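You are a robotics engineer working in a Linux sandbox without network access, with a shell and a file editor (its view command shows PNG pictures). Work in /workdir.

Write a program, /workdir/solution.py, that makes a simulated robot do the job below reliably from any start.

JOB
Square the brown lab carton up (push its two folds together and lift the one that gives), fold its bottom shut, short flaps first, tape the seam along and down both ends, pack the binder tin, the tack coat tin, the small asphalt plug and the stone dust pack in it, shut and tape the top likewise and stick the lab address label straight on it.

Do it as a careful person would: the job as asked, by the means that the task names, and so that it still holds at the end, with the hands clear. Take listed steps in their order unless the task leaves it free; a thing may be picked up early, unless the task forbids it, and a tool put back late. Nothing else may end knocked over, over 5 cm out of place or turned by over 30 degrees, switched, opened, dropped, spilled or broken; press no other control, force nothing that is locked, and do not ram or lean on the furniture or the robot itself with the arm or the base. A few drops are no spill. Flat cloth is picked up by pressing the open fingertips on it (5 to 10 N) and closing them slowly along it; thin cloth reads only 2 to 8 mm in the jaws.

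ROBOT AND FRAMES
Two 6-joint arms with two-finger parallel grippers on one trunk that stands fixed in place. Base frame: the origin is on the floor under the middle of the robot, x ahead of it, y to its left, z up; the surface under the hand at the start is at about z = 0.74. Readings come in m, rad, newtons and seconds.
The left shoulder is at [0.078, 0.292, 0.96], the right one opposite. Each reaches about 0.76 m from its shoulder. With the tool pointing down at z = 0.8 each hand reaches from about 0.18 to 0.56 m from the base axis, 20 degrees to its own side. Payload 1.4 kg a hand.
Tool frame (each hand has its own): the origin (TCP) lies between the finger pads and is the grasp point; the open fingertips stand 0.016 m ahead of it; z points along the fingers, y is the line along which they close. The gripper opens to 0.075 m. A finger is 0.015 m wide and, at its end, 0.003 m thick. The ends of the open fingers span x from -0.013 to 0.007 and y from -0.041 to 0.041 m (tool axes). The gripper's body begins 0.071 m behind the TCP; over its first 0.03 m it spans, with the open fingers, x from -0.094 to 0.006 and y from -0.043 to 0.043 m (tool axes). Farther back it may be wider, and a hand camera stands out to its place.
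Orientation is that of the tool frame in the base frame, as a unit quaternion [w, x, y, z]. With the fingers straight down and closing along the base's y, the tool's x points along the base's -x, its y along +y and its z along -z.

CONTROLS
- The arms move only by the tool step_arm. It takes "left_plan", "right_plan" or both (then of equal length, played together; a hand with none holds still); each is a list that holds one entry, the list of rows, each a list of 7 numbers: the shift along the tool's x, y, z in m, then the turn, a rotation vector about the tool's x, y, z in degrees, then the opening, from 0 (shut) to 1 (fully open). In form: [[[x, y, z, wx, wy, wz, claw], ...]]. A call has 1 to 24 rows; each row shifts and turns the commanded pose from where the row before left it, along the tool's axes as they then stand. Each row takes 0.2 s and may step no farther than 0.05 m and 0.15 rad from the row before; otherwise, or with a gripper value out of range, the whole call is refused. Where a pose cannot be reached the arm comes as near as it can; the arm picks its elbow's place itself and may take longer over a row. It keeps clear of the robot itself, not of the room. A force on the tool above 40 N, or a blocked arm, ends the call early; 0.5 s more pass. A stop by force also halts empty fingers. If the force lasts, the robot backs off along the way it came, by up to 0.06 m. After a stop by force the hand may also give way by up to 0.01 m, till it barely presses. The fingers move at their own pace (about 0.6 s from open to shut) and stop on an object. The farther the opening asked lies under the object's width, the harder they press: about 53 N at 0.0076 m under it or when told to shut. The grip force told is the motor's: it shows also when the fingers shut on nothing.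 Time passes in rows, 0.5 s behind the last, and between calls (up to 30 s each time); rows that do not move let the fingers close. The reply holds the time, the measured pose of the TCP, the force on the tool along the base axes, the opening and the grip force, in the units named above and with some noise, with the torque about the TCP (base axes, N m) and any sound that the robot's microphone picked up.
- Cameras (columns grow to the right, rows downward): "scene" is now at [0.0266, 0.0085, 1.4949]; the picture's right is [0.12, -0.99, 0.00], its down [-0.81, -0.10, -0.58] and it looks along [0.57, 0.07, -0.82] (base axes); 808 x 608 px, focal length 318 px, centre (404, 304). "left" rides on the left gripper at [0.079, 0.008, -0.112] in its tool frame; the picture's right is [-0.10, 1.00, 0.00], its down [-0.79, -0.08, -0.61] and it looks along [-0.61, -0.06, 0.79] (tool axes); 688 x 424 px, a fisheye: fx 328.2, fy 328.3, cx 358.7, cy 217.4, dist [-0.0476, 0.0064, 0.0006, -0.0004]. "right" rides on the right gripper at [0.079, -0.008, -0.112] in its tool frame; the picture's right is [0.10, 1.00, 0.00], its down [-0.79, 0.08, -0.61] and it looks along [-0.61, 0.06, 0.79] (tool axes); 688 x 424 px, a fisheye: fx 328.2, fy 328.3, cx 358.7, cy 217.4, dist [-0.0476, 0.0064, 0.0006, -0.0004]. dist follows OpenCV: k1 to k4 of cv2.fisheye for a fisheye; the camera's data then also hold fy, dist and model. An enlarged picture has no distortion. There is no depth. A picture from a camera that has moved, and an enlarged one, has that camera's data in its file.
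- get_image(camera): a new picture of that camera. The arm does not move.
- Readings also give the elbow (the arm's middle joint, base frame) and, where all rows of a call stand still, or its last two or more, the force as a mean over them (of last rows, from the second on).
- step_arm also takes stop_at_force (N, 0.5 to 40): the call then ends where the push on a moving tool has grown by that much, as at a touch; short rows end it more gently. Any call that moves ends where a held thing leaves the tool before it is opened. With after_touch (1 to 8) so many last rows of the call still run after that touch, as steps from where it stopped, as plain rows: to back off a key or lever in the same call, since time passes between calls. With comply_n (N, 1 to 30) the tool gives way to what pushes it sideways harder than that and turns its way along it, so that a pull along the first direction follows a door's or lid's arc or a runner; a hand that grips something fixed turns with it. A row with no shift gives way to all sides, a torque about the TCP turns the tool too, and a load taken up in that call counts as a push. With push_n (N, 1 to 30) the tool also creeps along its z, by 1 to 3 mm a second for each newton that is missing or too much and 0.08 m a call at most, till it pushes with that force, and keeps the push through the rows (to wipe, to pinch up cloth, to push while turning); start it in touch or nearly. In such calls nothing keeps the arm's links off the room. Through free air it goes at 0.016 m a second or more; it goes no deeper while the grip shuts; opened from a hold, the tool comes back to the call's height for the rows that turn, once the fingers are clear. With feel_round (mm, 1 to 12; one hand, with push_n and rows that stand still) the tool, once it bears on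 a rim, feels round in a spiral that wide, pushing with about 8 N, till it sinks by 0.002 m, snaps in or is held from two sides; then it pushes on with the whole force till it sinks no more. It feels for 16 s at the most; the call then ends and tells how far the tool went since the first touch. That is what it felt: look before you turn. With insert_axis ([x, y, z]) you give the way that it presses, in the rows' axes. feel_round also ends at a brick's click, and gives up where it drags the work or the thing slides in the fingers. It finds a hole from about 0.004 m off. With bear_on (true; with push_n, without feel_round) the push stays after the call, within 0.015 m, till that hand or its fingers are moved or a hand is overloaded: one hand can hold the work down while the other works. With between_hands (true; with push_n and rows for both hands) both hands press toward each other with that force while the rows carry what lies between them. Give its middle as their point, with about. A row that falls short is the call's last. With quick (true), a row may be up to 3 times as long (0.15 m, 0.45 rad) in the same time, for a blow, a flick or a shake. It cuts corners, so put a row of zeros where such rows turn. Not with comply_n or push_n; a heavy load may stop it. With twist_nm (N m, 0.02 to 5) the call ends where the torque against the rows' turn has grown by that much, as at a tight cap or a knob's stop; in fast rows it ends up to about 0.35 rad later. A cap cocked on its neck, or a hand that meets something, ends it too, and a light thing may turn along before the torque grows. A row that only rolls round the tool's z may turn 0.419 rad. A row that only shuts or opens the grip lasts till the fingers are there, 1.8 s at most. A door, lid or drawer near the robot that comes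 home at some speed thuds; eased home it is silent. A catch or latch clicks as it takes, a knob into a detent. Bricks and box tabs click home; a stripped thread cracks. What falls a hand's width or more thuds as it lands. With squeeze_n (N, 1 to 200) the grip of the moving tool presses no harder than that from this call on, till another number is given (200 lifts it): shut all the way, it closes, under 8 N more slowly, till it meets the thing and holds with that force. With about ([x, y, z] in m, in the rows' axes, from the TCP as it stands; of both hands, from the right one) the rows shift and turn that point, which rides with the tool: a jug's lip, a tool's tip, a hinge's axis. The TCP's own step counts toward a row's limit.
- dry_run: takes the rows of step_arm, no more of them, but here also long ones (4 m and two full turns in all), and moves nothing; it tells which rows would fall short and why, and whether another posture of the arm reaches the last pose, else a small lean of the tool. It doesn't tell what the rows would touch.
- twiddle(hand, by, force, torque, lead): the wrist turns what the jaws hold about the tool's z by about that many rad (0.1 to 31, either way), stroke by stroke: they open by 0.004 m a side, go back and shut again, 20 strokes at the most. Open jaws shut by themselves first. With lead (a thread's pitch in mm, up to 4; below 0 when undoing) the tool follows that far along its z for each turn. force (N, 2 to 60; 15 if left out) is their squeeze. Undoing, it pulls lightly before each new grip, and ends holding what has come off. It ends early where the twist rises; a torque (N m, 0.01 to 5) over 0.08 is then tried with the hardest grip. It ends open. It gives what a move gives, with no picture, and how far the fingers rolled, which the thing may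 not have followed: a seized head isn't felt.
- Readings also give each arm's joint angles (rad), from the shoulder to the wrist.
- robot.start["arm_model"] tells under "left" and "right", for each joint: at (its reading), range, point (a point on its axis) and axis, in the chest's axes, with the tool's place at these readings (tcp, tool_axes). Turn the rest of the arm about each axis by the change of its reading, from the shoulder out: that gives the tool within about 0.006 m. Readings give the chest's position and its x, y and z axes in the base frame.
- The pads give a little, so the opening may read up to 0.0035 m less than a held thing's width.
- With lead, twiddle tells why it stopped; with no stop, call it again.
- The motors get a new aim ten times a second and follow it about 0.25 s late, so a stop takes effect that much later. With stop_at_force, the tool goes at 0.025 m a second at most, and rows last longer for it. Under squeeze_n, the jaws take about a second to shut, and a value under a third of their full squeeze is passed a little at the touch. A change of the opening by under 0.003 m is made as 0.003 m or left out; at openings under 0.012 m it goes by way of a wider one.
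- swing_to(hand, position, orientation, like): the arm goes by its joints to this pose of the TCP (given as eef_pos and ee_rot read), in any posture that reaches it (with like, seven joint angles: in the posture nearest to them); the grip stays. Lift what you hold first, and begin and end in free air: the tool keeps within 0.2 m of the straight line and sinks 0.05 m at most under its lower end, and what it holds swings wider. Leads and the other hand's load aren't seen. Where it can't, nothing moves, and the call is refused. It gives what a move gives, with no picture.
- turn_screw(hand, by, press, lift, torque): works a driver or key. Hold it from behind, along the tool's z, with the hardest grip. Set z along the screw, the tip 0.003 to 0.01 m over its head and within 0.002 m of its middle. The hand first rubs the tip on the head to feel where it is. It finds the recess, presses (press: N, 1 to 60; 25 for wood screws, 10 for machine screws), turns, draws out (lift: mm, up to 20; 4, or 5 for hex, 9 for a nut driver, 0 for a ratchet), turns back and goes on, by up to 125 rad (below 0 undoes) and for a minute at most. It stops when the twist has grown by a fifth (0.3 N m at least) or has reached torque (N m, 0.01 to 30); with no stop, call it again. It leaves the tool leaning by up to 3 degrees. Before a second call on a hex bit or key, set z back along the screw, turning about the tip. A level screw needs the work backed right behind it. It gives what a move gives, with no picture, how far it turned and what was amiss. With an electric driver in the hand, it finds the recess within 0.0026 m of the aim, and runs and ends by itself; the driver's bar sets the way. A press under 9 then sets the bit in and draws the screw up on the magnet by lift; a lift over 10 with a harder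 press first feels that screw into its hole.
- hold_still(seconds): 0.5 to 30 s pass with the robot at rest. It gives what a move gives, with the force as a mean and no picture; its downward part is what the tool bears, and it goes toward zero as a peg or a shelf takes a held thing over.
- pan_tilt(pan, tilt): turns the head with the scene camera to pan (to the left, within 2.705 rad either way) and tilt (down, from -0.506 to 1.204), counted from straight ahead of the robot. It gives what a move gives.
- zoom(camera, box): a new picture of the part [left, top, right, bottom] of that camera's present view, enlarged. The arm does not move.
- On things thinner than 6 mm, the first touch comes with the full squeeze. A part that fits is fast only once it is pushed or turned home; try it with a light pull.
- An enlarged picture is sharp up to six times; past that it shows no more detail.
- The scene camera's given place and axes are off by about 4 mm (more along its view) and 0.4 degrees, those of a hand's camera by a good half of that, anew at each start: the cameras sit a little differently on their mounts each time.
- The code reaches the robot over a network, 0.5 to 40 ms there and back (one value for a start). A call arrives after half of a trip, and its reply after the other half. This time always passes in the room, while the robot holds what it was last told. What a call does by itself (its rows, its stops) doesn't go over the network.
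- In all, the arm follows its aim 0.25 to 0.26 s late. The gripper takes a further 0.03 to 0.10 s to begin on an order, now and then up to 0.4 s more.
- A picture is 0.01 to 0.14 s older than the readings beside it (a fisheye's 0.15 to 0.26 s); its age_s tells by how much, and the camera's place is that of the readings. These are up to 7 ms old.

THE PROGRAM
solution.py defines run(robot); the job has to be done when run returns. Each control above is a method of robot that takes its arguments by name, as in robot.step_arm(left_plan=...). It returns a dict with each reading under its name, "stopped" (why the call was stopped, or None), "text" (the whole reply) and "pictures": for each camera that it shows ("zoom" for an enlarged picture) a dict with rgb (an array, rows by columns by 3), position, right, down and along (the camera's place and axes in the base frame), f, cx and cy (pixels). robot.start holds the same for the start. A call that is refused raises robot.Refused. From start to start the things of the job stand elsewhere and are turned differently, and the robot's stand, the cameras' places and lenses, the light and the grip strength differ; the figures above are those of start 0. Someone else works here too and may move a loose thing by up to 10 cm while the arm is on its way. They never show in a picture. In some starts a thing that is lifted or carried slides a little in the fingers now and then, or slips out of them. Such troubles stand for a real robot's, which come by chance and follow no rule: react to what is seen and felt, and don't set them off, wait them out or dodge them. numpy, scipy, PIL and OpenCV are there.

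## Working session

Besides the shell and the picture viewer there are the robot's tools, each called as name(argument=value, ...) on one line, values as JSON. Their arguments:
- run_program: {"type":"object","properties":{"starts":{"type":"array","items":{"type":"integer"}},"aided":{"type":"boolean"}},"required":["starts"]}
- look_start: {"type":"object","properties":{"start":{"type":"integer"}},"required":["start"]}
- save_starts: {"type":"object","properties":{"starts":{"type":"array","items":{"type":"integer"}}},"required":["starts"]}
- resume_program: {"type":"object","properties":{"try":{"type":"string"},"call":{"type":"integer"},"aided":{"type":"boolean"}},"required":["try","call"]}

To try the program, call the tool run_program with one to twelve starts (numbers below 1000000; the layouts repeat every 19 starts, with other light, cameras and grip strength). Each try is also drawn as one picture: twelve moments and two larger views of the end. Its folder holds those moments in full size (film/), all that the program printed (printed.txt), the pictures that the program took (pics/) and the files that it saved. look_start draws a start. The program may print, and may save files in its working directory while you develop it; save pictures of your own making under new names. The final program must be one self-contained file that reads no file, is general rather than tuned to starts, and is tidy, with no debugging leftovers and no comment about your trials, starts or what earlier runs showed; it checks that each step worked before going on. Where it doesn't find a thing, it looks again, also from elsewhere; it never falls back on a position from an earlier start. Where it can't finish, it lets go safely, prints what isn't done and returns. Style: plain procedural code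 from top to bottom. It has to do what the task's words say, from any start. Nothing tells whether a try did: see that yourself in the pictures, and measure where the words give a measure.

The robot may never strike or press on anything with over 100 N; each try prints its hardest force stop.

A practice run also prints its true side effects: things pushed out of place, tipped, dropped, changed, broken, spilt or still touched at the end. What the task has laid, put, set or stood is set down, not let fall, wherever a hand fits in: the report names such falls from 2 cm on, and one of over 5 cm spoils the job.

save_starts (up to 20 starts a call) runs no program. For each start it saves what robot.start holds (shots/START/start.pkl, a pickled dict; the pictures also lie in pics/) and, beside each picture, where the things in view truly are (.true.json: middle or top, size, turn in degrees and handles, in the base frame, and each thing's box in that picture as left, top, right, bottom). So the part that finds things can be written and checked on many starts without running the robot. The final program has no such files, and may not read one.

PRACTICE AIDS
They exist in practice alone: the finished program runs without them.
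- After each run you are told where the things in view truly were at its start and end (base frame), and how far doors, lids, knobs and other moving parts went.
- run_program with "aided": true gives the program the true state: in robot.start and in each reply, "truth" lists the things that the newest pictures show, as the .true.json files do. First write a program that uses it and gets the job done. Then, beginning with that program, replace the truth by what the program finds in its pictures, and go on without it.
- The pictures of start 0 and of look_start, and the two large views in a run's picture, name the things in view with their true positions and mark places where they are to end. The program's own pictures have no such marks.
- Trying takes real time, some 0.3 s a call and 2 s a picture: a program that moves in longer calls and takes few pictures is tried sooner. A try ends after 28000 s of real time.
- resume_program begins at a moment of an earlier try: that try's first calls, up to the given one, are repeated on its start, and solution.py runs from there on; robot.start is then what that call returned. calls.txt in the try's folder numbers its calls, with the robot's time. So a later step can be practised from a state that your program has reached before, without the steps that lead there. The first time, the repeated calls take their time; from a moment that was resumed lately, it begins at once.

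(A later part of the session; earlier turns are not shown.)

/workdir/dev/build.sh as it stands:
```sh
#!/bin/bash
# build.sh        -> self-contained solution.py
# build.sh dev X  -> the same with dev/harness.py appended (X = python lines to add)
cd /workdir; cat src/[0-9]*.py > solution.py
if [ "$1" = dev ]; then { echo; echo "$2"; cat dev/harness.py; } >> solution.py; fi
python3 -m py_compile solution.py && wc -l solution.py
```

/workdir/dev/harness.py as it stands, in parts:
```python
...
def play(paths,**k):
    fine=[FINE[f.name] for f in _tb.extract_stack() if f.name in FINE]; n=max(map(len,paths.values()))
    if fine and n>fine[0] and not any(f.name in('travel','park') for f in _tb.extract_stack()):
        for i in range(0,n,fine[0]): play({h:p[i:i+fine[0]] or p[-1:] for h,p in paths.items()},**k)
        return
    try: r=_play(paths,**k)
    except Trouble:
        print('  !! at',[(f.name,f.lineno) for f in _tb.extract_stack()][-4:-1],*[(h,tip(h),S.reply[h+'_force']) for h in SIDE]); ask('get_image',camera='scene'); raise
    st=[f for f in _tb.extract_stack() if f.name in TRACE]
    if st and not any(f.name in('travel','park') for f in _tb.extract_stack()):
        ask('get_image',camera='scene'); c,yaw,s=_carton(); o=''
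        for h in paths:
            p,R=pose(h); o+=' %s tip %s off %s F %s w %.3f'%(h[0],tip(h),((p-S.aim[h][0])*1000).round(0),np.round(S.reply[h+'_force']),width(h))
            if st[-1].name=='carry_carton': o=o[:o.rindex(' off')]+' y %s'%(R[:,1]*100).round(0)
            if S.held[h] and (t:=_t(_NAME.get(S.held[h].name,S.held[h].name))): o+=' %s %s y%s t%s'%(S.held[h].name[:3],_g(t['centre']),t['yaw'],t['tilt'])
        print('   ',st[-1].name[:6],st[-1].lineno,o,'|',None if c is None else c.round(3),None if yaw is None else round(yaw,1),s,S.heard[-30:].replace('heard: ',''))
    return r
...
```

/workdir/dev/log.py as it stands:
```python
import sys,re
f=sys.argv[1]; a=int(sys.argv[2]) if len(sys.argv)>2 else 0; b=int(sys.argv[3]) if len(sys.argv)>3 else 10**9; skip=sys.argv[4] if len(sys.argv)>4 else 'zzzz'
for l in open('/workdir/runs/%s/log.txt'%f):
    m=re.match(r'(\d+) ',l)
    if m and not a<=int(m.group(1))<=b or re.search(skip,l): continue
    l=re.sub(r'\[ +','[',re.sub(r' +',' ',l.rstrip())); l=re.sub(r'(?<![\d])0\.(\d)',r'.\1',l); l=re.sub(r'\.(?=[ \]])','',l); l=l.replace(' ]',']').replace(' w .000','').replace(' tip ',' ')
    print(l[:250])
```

resume_program(try="075_start9", call=156, aided=true)

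```text
start 9: the program ran to its end; ended at 258 s after 39 calls; force stops 0; side effects: none; picture: runs/076_start9/film.png
truly, at the start (base frame, m): binder tin middle [0.692, 0.063, 0.758], turned -178.0 degrees; brown lab carton inside top [0.415, 0.135, 0.828], turned -90.0 degrees; tack coat tin middle [0.658, -0.103, 0.758], turned 163.0 degrees; small asphalt plug middle [0.718, -0.337, 0.759], turned -10.0 degrees; stone dust pack middle [0.635, 0.306, 0.757], turned -151.0 degrees; lab address label middle [0.455, 0.38, 0.815], turned -90.0 degrees; brown lab carton back bottom flap middle [0.366, -0.035, 0.752], turned to 0.0 degrees (shut 90.0, open 0.0); brown lab carton back wall middle [0.46, -0.035, 0.752], turned to 178.0 degrees (shut 90.0, open 0.0); brown lab carton left bottom flap middle [0.37, 0.175, 0.749], turned to 0.0 degrees (shut 90.0, open 0.0); brown lab carton front bottom flap middle [0.366, 0.135, 0.742], turned to 0.0 degrees (shut 90.0, open 0.0); brown lab carton left wall middle [0.46, 0.175, 0.749], turned to 2.0 degrees (shut 90.0, open 0.0); label feeder middle [0.481, 0.38, 0.777], turned -90.0 degrees; brown lab carton back top flap middle [0.554, -0.035, 0.752], turned to 0.0 degrees (shut 90.0, open 0.0); red tape gun middle [0.466, -0.271, 0.769], turned 10.0 degrees; brown lab carton left top flap middle [0.55, 0.175, 0.749], turned to 0.0 degrees (shut 90.0, open 0.0); brown lab carton front top flap middle [0.554, 0.135, 0.742], turned to 0.0 degrees (shut 90.0, open 0.0)
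truly, at the end (base frame, m): brown lab carton middle [0.247, -0.114, 0.876], turned -47.0 degrees; binder tin middle [0.692, 0.063, 0.758], turned -178.0 degrees; brown lab carton inside top [0.31, -0.055, 0.921], turned -47.0 degrees; tack coat tin middle [0.658, -0.103, 0.758], turned 163.0 degrees; small asphalt plug middle [0.718, -0.337, 0.759], turned -10.0 degrees; stone dust pack middle [0.635, 0.306, 0.757], turned -151.0 degrees; lab address label middle [0.455, 0.38, 0.815], turned -90.0 degrees; red tape gun middle [0.386, -0.583, 0.769], turned 37.0 degrees; brown lab carton right bottom flap middle [0.413, -0.178, 0.966], turned to 0.0 degrees (shut 90.0, open 0.0); brown lab carton front bottom flap middle [0.247, -0.114, 0.97], turned to 0.6 degrees (shut 90.0, open 0.0); label feeder middle [0.481, 0.38, 0.777], turned -90.0 degrees; brown lab carton right wall middle [0.414, -0.178, 0.876], turned to 66.8 degrees (shut 90.0, open 0.0)
truly, parts that move: brown lab carton back bottom flap turns from 90 (shut) to 0 (open) degrees: 0 at the start, 0 to 0 on the way, 0 at the end; brown lab carton back wall turns from 90 (shut) to 0 (open) degrees: 178 at the start, 45 to 178 on the way, 113.2 at the end; brown lab carton left bottom flap turns from 90 (shut) to 0 (open) degrees: 0 at the start, 0 to 0 on the way, -0 at the end; brown lab carton front bottom flap turns from 90 (shut) to 0 (open) degrees: 0 at the start, 0 to 0.8 on the way, 0.6 at the end; brown lab carton left wall turns from 90 (shut) to 0 (open) degrees: 2 at the start, 2 to 135 on the way, 66.8 at the end; brown lab carton back top flap turns from 90 (shut) to 0 (open) degrees: 0 at the start, -0.1 to 0 on the way, -0 at the end; brown lab carton left top flap turns from 90 (shut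) to 0 (open) degrees: 0 at the start, 0 to 3.1 on the way, 1.2 at the end; brown lab carton front top flap turns from 90 (shut) to 0 (open) degrees: 0 at the start, 0 to 0 on the way, 0 at the end
```

```bash
cd /workdir; python3 dev/log.py 076_start9 0 1000 'seen scene' | sed 's/ bot .*top.*//;s/carry_ [0-9]* //' | cut -c1-220
```

```text
156 222 == step 5 stand it bottom up cpu 1
159 222 carton lying [.378 -.081] -89.8 fold 94.3 share .95 wall 94
159 222 choose carry the carton [(.37 -.10 -90) [[0 .015] 62 44]] 21
164 233 l [.381 .063 .842] y [-47 0 -88] r [.384 -.226 .844] y [46 0 89] | [.375 -.08 .828] -90.2 L[.376 .047 .828] R[.375 -.206 .829] wall 94
166 234 l [.379 .051 .844] y [-46 -0 -89] r [.381 -.213 .843] y [47 0 88] | [.375 -.077 .829] -90.9 L[.377 .05 .829] R[.373 -.204 .829] wall 90
168 235 l [.378 .05 .845] y [-46 0 -89] r [.38 -.211 .843] y [46 1 89] | [.375 -.077 .829] -90.9 L[.377 .05 .829] R[.373 -.204 .829] wall 90
170 237 l [.377 .051 .867] y [-52 1 -86] r [.375 -.21 .871] y [52 0 86] | [.371 -.076 .853] -91.4 L[.374 .051 .851] R[.368 -.203 .855] wall 89
172 238 l [.376 .049 .886] y [-66 2 -75] r [.376 -.212 .892] y [66 0 75] | [.369 -.078 .874] -90.9 L[.371 .049 .872] R[.367 -.205 .877] wall 88
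174 240 l [.377 .046 .905] y [-78 2 -63] r [.378 -.214 .911] y [77 -0 63] | [.363 -.081 .886] -88.9 L[.361 .045 .873] R[.366 -.207 .898] wall 84
176 241 l [.371 .041 .916] y [-87 4 -49] r [.381 -.216 .929] y [87 -2 49] | [.359 -.083 .903] -86.4 L[.351 .042 .887] R[.367 -.209 .918] wall 80
178 242 l [.371 .039 .925] y [-94 4 -33] r [.383 -.218 .937] y [94 -2 33] | [.357 -.086 .914] -85.2 L[.347 .039 .9] R[.368 -.211 .928] wall 80
180 244 l [.372 .036 .93] y [-99 4 -16] r [.385 -.221 .94] y [99 -2 17] | [.356 -.088 .921] -84.1 L[.343 .037 .909] R[.369 -.214 .933] wall 80
182 245 l [.372 .034 .928] y [-100 4 -0] r [.386 -.223 .936] y [100 -2 0] | [.355 -.091 .923] -83.4 L[.341 .034 .912] R[.37 -.217 .933] wall 80
184 247 l [.373 .031 .921] y [-98 4 18] r [.388 -.226 .927] y [99 -2 -17] | [.355 -.093 .918] -82.7 L[.339 .032 .91] R[.371 -.219 .926] wall 80
186 248 l [.375 .014 .929] y [-94 8 32] r [.385 -.213 .921] y [93 0 -36] | [.315 -.087 .895] -64.2 L[.26 .026 .879] R[.37 -.2 .91] wall 57
188 249 l [.381 .008 .921] y [-90 8 43] r [.388 -.207 .912] y [88 2 -47] | [.317 -.084 .876] -48.2 L[.232 .011 .876] R[.401 -.178 .876] wall 67
188 249 turn_carton: the carton is not between the hands
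194 257 carton on flaps [.32 -.085] -47.0 fold 64.6 share .94 err [4.2 -.3] .7 wall 67
194 257 == end
195 257 (array([.316, -.084, .876]), np.float64(-47.68417774279093), 'wall 67
```

View /workdir/runs/075_start2/pics/208_zoom.png

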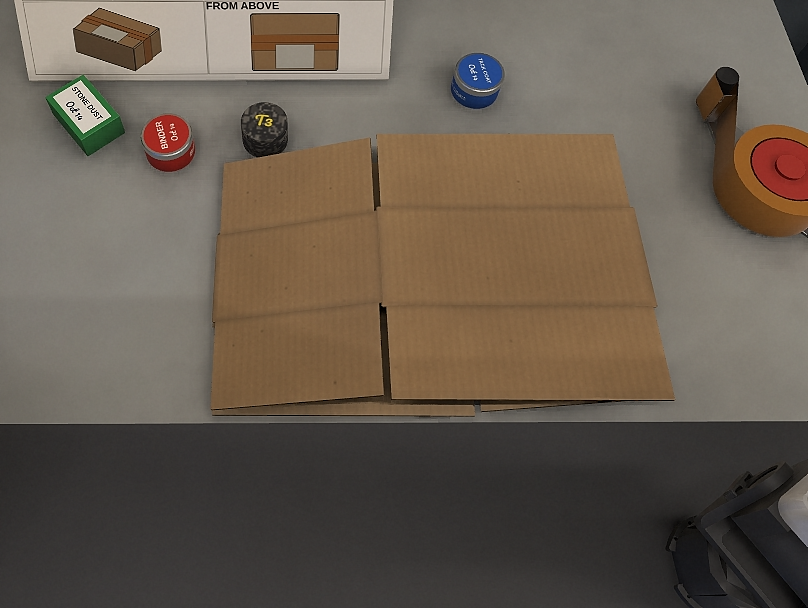

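```bash
cd /workdir; sed -i "s/o=o\[:o.rindex(' off')\]+' y %s'%(R\[:,1\]\*100).round(0)/o=o[:o.rindex(' off')]+' y%.0f F%.0f'%(R[1,1]*100,S.reply[h+'_force'][1])/" dev/harness.py; dev/build.sh dev "LAST=5; TRACE=('carry_carton','bend_open'); FINE={'carry_carton':4}"
```

```text
1893 solution.py
```

run_program(starts=[28,2,1], aided=true)

```text
start 28: the program ran to its end; ended at 260 s after 207 calls; force stops 0; side effects: none; picture: runs/077_start28/film.png
truly, at the start (base frame, m): binder tin middle [0.692, 0.063, 0.758], turned -178.0 degrees; brown lab carton inside top [0.415, 0.135, 0.828], turned -90.0 degrees; tack coat tin middle [0.658, -0.103, 0.758], turned 163.0 degrees; small asphalt plug middle [0.718, -0.337, 0.759], turned -10.0 degrees; stone dust pack middle [0.635, 0.306, 0.757], turned -151.0 degrees; lab address label middle [0.455, 0.38, 0.815], turned -90.0 degrees; brown lab carton left bottom flap middle [0.37, 0.175, 0.749], turned to 0.0 degrees (shut 90.0, open 0.0); brown lab carton front bottom flap middle [0.366, 0.135, 0.742], turned to 0.0 degrees (shut 90.0, open 0.0); brown lab carton left wall middle [0.46, 0.175, 0.749], turned to 2.0 degrees (shut 90.0, open 0.0); label feeder middle [0.481, 0.38, 0.777], turned -90.0 degrees; brown lab carton left top flap middle [0.55, 0.175, 0.749], turned to 0.0 degrees (shut 90.0, open 0.0); brown lab carton front top flap middle [0.554, 0.135, 0.742], turned to 0.0 degrees (shut 90.0, open 0.0); brown lab carton back bottom flap middle [0.366, -0.035, 0.752], turned to 0.0 degrees (shut 90.0, open 0.0); brown lab carton back wall middle [0.46, -0.035, 0.752], turned to 178.0 degrees (shut 90.0, open 0.0); red tape gun middle [0.466, -0.271, 0.769], turned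 10.0 degrees; brown lab carton right bottom flap middle [0.37, -0.075, 0.745], turned to -0.0 degrees (shut 90.0, open 0.0)
truly, at the end (base frame, m): brown lab carton middle [0.229, -0.133, 0.871], turned -97.0 degrees; binder tin middle [0.692, 0.063, 0.758], turned -178.0 degrees; brown lab carton inside top [0.314, -0.142, 0.918], turned -97.0 degrees; tack coat tin middle [0.658, -0.103, 0.758], turned 163.0 degrees; small asphalt plug middle [0.718, -0.337, 0.759], turned -10.0 degrees; stone dust pack middle [0.635, 0.306, 0.757], turned -151.0 degrees; lab address label middle [0.455, 0.38, 0.815], turned -90.0 degrees; brown lab carton right bottom flap middle [0.299, -0.257, 0.963], turned to 0.0 degrees (shut 90.0, open 0.0); brown lab carton right wall middle [0.302, -0.257, 0.873], turned to 98.0 degrees (shut 90.0, open 0.0); red tape gun middle [0.375, -0.584, 0.769], turned 36.0 degrees; brown lab carton right top flap middle [0.305, -0.257, 0.784], turned to -0.9 degrees (shut 90.0, open 0.0); brown lab carton front bottom flap middle [0.227, -0.133, 0.965], turned to 0.7 degrees (shut 90.0, open 0.0); label feeder middle [0.481, 0.38, 0.777], turned -90.0 degrees; brown lab carton back bottom flap middle [0.4, -0.128, 0.971], turned to 0.0 degrees (shut 90.0, open 0.0)
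truly, parts that move: brown lab carton left bottom flap turns from 90 (shut) to 0 (open) degrees: 0 at the start, 0 to 0 on the way, -0 at the end; brown lab carton front bottom flap turns from 90 (shut) to 0 (open) degrees: 0 at the start, 0 to 0.7 on the way, 0.7 at the end; brown lab carton left wall turns from 90 (shut) to 0 (open) degrees: 2 at the start, 2 to 135 on the way, 98 at the end; brown lab carton left top flap turns from 90 (shut) to 0 (open) degrees: 0 at the start, 0 to 2.8 on the way, 1.3 at the end; brown lab carton front top flap turns from 90 (shut) to 0 (open) degrees: 0 at the start, 0 to 0.9 on the way, 0.9 at the end; brown lab carton back bottom flap turns from 90 (shut) to 0 (open) degrees: 0 at the start, 0 to 0 on the way, 0 at the end; brown lab carton back wall turns from 90 (shut) to 0 (open) degrees: 178 at the start, 45 to 178 on the way, 82 at the end; brown lab carton right bottom flap turns from 90 (shut) to 0 (open) degrees: -0 at the start, -0 to -0 on the way, 0 at the end

start 2: the program ran to its end; ended at 257 s after 194 calls; force stops 0; side effects: none; picture: runs/077_start2/film.png
truly, at the start (base frame, m): binder tin middle [0.487, 0.138, 0.758], turned 17.0 degrees; brown lab carton inside top [0.265, 0.185, 0.828], turned -90.0 degrees; tack coat tin middle [0.569, -0.209, 0.758], turned -170.0 degrees; small asphalt plug middle [0.502, 0.033, 0.759], turned -97.0 degrees; stone dust pack middle [0.525, 0.234, 0.757], turned -141.0 degrees; lab address label middle [0.305, 0.43, 0.815], turned -90.0 degrees; red tape gun middle [0.316, -0.221, 0.769], turned 10.0 degrees; brown lab carton left wall middle [0.31, 0.225, 0.749], turned to 2.0 degrees (shut 90.0, open 0.0); brown lab carton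 left bottom flap middle [0.22, 0.225, 0.749], turned to 0.0 degrees (shut 90.0, open 0.0); label feeder middle [0.331, 0.43, 0.777], turned -90.0 degrees; brown lab carton front bottom flap middle [0.216, 0.185, 0.742], turned to 0.0 degrees (shut 90.0, open 0.0); brown lab carton left top flap middle [0.4, 0.225, 0.749], turned to 0.0 degrees (shut 90.0, open 0.0); brown lab carton front top flap middle [0.404, 0.185, 0.742], turned to 0.0 degrees (shut 90.0, open 0.0); brown lab carton back wall middle [0.31, 0.015, 0.752], turned to 178.0 degrees (shut 90.0, open 0.0); brown lab carton back bottom flap middle [0.216, 0.015, 0.752], turned to 0.0 degrees (shut 90.0, open 0.0); brown lab carton back top flap middle [0.404, 0.015, 0.752], turned to 0.0 degrees (shut 90.0, open 0.0)
truly, at the end (base frame, m): brown lab carton middle [0.268, -0.085, 0.876], turned -57.0 degrees; binder tin middle [0.487, 0.138, 0.758], turned 17.0 degrees; brown lab carton inside top [0.341, -0.038, 0.921], turned -57.0 degrees; tack coat tin middle [0.569, -0.209, 0.758], turned -170.0 degrees; small asphalt plug middle [0.502, 0.033, 0.759], turned -97.0 degrees; stone dust pack middle [0.525, 0.234, 0.757], turned -141.0 degrees; lab address label middle [0.305, 0.43, 0.815], turned -90.0 degrees; label feeder middle [0.331, 0.43, 0.777], turned -90.0 degrees; red tape gun middle [0.411, -0.538, 0.769], turned 44.0 degrees; brown lab carton right bottom flap middle [0.421, -0.181, 0.966], turned to 1.1 degrees (shut 90.0, open 0.0); brown lab carton right wall middle [0.421, -0.182, 0.876], turned to 63.3 degrees (shut 90.0, open 0.0); brown lab carton front bottom flap middle [0.268, -0.085, 0.97], turned to -0.0 degrees (shut 90.0, open 0.0)
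truly, parts that move: brown lab carton left wall turns from 90 (shut) to 0 (open) degrees: 2 at the start, 2 to 135 on the way, 55.8 at the end; brown lab carton left bottom flap turns from 90 (shut) to 0 (open) degrees: 0 at the start, 0 to 3.2 on the way, 2.4 at the end; brown lab carton front bottom flap turns from 90 (shut) to 0 (open) degrees: 0 at the start, 0 to 0.3 on the way, -0 at the end; brown lab carton left top flap turns from 90 (shut) to 0 (open) degrees: 0 at the start, 0 to 2.2 on the way, 1 at the end; brown lab carton front top flap turns from 90 (shut) to 0 (open) degrees: 0 at the start, 0 to 0 on the way, 0 at the end; brown lab carton back wall turns from 90 (shut) to 0 (open) degrees: 178 at the start, 45 to 178 on the way, 124.2 at the end; brown lab carton back bottom flap turns from 90 (shut) to 0 (open) degrees: 0 at the start, 0 to 0 on the way, 0 at the end; brown lab carton back top flap turns from 90 (shut) to 0 (open) degrees: 0 at the start, 0 to 1.3 on the way, 1.3 at the end

start 1: the program ran to its end; ended at 237 s after 172 calls; force stops 0; side effects: none; picture: runs/077_start1/film.png
truly, at the start (base frame, m): binder tin middle [0.616, 0.18, 0.758], turned -126.0 degrees; brown lab carton inside top [0.365, 0.085, 0.828], turned -90.0 degrees; tack coat tin middle [0.627, -0.47, 0.758], turned 18.0 degrees; small asphalt plug middle [0.698, -0.364, 0.759], turned 2.0 degrees; stone dust pack middle [0.683, 0.318, 0.757], turned -74.0 degrees; lab address label middle [0.405, 0.33, 0.815], turned -90.0 degrees; label feeder middle [0.431, 0.33, 0.777], turned -90.0 degrees; brown lab carton left wall middle [0.41, 0.125, 0.749], turned to 2.0 degrees (shut 90.0, open 0.0); brown lab carton left bottom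 flap middle [0.32, 0.125, 0.749], turned to 0.0 degrees (shut 90.0, open 0.0); brown lab carton front bottom flap middle [0.316, 0.085, 0.742], turned to 0.0 degrees (shut 90.0, open 0.0); brown lab carton left top flap middle [0.5, 0.125, 0.749], turned to 0.0 degrees (shut 90.0, open 0.0); red tape gun middle [0.416, -0.321, 0.769], turned 10.0 degrees; brown lab carton front top flap middle [0.504, 0.085, 0.742], turned to 0.0 degrees (shut 90.0, open 0.0); brown lab carton back wall middle [0.41, -0.085, 0.752], turned to 178.0 degrees (shut 90.0, open 0.0); brown lab carton back bottom flap middle [0.316, -0.085, 0.752], turned to 0.0 degrees (shut 90.0, open 0.0); brown lab carton right bottom flap middle [0.32, -0.125, 0.745], turned to -0.0 degrees (shut 90.0, open 0.0)
truly, at the end (base frame, m): binder tin middle [0.616, 0.18, 0.758], turned -126.0 degrees; tack coat tin middle [0.627, -0.47, 0.758], turned 18.0 degrees; small asphalt plug middle [0.698, -0.364, 0.759], turned 2.0 degrees; stone dust pack middle [0.683, 0.318, 0.757], turned -74.0 degrees; lab address label middle [0.405, 0.33, 0.815], turned -90.0 degrees; red tape gun middle [0.331, -0.627, 0.769], turned 43.0 degrees; brown lab carton right bottom flap middle [0.241, -0.238, 0.828], turned to 0.0 degrees (shut 90.0, open 0.0); brown lab carton right wall middle [0.331, -0.238, 0.829], turned to 94.3 degrees (shut 90.0, open 0.0); label feeder middle [0.431, 0.33, 0.777], turned -90.0 degrees; brown lab carton right top flap middle [0.421, -0.238, 0.828], turned to 0.0 degrees (shut 90.0, open 0.0); brown lab carton back bottom flap middle [0.237, -0.105, 0.915], turned to 0.0 degrees (shut 90.0, open 0.0)
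truly, parts that move: brown lab carton left wall turns from 90 (shut) to 0 (open) degrees: 2 at the start, 2 to 135 on the way, 94.3 at the end; brown lab carton left bottom flap turns from 90 (shut) to 0 (open) degrees: 0 at the start, 0 to 0 on the way, -0 at the end; brown lab carton front bottom flap turns from 90 (shut) to 0 (open) degrees: 0 at the start, 0 to 0.1 on the way, 0.1 at the end; brown lab carton left top flap turns from 90 (shut) to 0 (open) degrees: 0 at the start, 0 to 2.7 on the way, 1.1 at the end; brown lab carton front top flap turns from 90 (shut) to 0 (open) degrees: 0 at the start, 0 to 0.1 on the way, 0.1 at the end; brown lab carton back wall turns from 90 (shut) to 0 (open) degrees: 178 at the start, 45 to 178 on the way, 85.7 at the end; brown lab carton back bottom flap turns from 90 (shut) to 0 (open) degrees: 0 at the start, 0 to 0 on the way, 0 at the end; brown lab carton right bottom flap turns from 90 (shut) to 0 (open) degrees: -0 at the start, -0 to -0 on the way, 0 at the end
FAILED stand it bottom up
```

```bash
cd /workdir; ls; ls src dev; wc -l src/*.py
```

```text
__pycache__
dev
pics
runs
shots
solution.py
src
start0
dev:
__pycache__
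base0.py
build.sh
carve.py
e1.py
e10.py
e11.py
e12.py
e13.py
e14.py
e15.py
e16.py
e17.py
e18.py
e19.py
e2.py
e20.py
e21.py
e22.py
e23.py
e24.py
e25.py
e26.py
e27.py
e28.py
e29.py
e3.py
e30.py
e31.py
e32.py
e33.py
e34.py
e35.py
e36.py
e37.py
e38.py
e4.py
e5.py
e6.py
e7.py
e8.py
e9.py
harness.py
kin.py
layouts.py
lib.py
log.py
mock.py
mock2.py
mock_stubs.py
rect.py
search_far.py
search_tape.py
sheet.py
sub.py
t1.py
t10.py
t11.py
t12.py
t13.py
t14.py
t15.py
t16.py
t17.py
t18.py
t19.py
t2.py
t20.py
t3.py
t4.py
t5.py
t6.py
t7.py
t8.py
t9.py
tables.pkl
use.sh
vis.py
vox0.npy
vox1.npy

src:
10_base.py
20_shapes.py
24_room.py
26_motion.py
30_pictures.py
40_finding.py
50_calibrate.py
60_handling.py
65_squaring.py
70_turning.py
75_closing.py
90_run.py
  202 src/10_base.py
  134 src/20_shapes.py
  119 src/24_room.py
  147 src/26_motion.py
  177 src/30_pictures.py
  216 src/40_finding.py
  139 src/50_calibrate.py
  182 src/60_handling.py
  150 src/65_squaring.py
  115 src/70_turning.py
  153 src/75_closing.py
   50 src/90_run.py
 1784 total
```

```bash
cd /workdir; cat src/70_turning.py; cat src/90_run.py
```

```text
# ---------------------------------------------------------------- carrying and turning the carton

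TIP_EDGE = 0.007 * X  # the fingertips' edge on the camera's side
SHUT = (90, 90, 90, 90)


def quartered(carton):
    """The carton after a quarter turn that takes its near side up."""
    if carton.stance != "lying":
        return changed(carton, stance="lying", upper=carton.lower, lower=carton.upper)
    return changed(carton, stance="upright" if carton.lower == SHUT else "on flaps")


def clasp(hand, point, yaw, swing, lean, out=0.0, force=0.0):
    """Open fingertips on an end wall, level with a point in the carton; swing turns them about the seam."""
    inward = SIDE[hand] * toward(yaw)
    R = leaning(inward, sin(swing) * toward(yaw + 90) - cos(swing) * Z, lean)
    touch = point - inward * (LONG / 2 + BOARD + out)
    return pushing(hand, tip_at(touch, R, TIP_EDGE), force * inward, touch)


def flight(carton, target, turn, offset):
    """The carton's way just over the table: the point that the hands hold, the yaw and the turn so far."""
    centre, u, v = frame(carton)
    held = centre + offset[0] * v + offset[1] * Z
    profile = (np.vstack([corners(a) for a in shape("carton", carton)]) - held) @ np.column_stack([v, Z])
    end = carton_centre(target) + (offset[0] * cos(turn) + offset[1] * sin(turn)) * toward(target.yaw + 90)
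    stops = []
    for share in np.linspace(0, 1, 19 if turn else 5):
        depth = (profile @ [sin(turn * share), -cos(turn * share)]).max()
        stops.append((level(held + (end - held) * share, TABLE + depth),
                      carton.yaw + (target.yaw - carton.yaw) * share, turn * share))
    return stops


def carry_carton(targets, turn=0):
    """Between both hands to the first of some places that has room, with a quarter turn if asked."""
    carton, others, here = S.things["carton"], obstacles(["carton"]), obstacles()
    rise = (0.025 if turn else 0.012) * Z

    def measures(option):
        target, (offset, swing, lean) = option
        yield spacing("carton", target) - 0.005
        stops, there = flight(carton, target, turn, offset), obstacles(carton=target)
        for (point, yaw, done), world in ((stops[0], here), (stops[-1], there)):
            for hand in SIDE:
                yield room(hand, clasp(hand, point, yaw, swing - done, lean, 0.025), world, OPEN)
                yield room(hand, clasp(hand, point, yaw, swing - done, lean), others, OPEN)
                yield 0.4 * freedom(hand, clasp(hand, point, yaw, swing - done, lean, 0, 12))
        yield from (room(hand, clasp(hand, point + rise, yaw, swing - done, lean), others, OPEN)
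                    for point, yaw, done in stops[1::4] for hand in SIDE)

    if turn:
        offsets = [(0, 0.03), (0, 0.04), (0, 0.015)] if carton.stance == "lying" else [(0, 0), (0, 0.01)]
        offsets = [(-0.015, up) for _, up in offsets] if carton.lower == SHUT else offsets
        holds = list(product(offsets, (62, 54, 70, 46), (44, 50, 38)))
    else:
        holds = list(product([(0, 0.03 * (carton.stance == "upright"))], (15, 0, 30), (44, 60)))
    target, (offset, swing, lean) = choose(product(targets, holds), measures, "carry the carton")
    stops = flight(carton, target, turn, offset)

    def hands(stop, up=0.0, out=0.0, force=0.0):
        return {hand: clasp(hand, stop[0] + up * rise, stop[1], swing - stop[2], lean, out, force) for hand in SIDE}

    def check():
        ends = [pose(hand)[0] + pose(hand)[1] @ (0.016 * Z + TIP_EDGE) for hand in SIDE]
        if abs(np.linalg.norm(ends[0] - ends[1]) - LONG) > 0.025:
            raise Trouble("the carton is not between the hands")

    travel(hands(stops[0], out=0.035), OPEN)
    move(together(hands(stops[0], out=0.01), hands(stops[0]), hands(stops[0], force=12)), 0.008)
    check()
    move(together(*(hands(stop, 1, force=12) for stop in stops)), 0.012)
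    check()
    move(together(hands(stops[-1], force=12)), 0.005)
    note("carton", target)
    move(together(hands(stops[-1], force=6), hands(stops[-1]), hands(stops[-1], out=0.035)), 0.008)


def places(carton, x, y, spread=0.02):
    """Places for the carton round a wanted one, the nearest first."""
    steps = sorted(product((0, -1, 1, -2), (0, -1, 1, -2, 2)), key=lambda step: np.hypot(*step))
    return [changed(carton, at=np.array([x, y]) + spread * np.array(step), yaw=-90.0, fold=90.0) for step in steps
            if x + spread * step[0] > S.table[0] + 0.095]


def work_places(carton):
    return places(carton, max(0.39, S.table[0] + 0.125), -0.12)


def bring_carton(targets, tolerance=0.025):
    """See to it that the carton stands square to the robot at one of some places."""
    for _ in range(3):
        survey()
        carton = see_carton()
        wanted = choose(targets(carton), lambda place: [spacing("carton", place)], "put the carton", 0.017)
        if apart(carton.at, wanted.at) < tolerance and abs(carton.yaw - wanted.yaw) < 5:
            return carton
        carry_carton([place for place in targets(carton) if apart(place.at, wanted.at) < tolerance])
    raise Trouble("the carton does not stay where it is put")


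def turn_carton(stance):
    for _ in range(4):
        survey()
        guesses = [S.things["carton"]]
        for _ in range(3):
            guesses.append(quartered(guesses[-1]))
        carton = see_carton(*guesses)
        if carton.stance == stance:
            return
        carry_carton(work_places(quartered(carton)), 90)
    raise Trouble("the carton does not stand")


# ---------------------------------------------------------------- the job

def begin(robot):
    vars(S).clear()
    S.robot, S.reply, S.heard, S.things, S.packed, S.gun_home = robot, robot.start, "", {}, {}, None
    S.error = {"scene": np.zeros(6), "left": np.zeros(15), "right": np.zeros(15)}
    S.grey = {camera: np.full(3, 140.0) for camera in S.error}
    S.held, S.claw, S.sent, S.aim, S.unsure = dict.fromkeys(SIDE), dict.fromkeys(SIDE, OPEN), {}, {}, set()
    take_stock()
    ask("pan_tilt", pan=0.0, tilt=1.05)


def attempt(step, *arguments):
    """Try a step until it works, four times at most."""
    for _ in range(4):
        try:
            step(*arguments)
            return True
        except (Trouble, S.robot.Refused) as trouble:
            print(f"{step.__name__}: {trouble}")
        for _ in range(3):
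            try:
                withdraw()
                break
            except (Trouble, S.robot.Refused) as trouble:
                print(f"withdraw: {trouble}")
    return False


STEPS = [("look at the table", look_round),
         ("calibrate the arms", calibrate),
         ("find the things", find_things),
         ("move the tape gun aside", stage_gun),
         ("square the carton up", square_carton),
         ("stand it bottom up", turn_carton, "on flaps"),
         ("fold its bottom shut", fold_flaps),
         ("tape its bottom", tape_seam),
         ("turn it over", turn_carton, "upright"),
         ("fold its top shut", fold_flaps),
         ("tape its top", tape_seam),
         ]


def run(robot):
    begin(robot)
    for number, (_, step, *arguments) in enumerate(STEPS):
        if not attempt(step, *arguments):
            print("Not done:", "; ".join(what for what, *_ in STEPS[number:]))
            return
    park()
```

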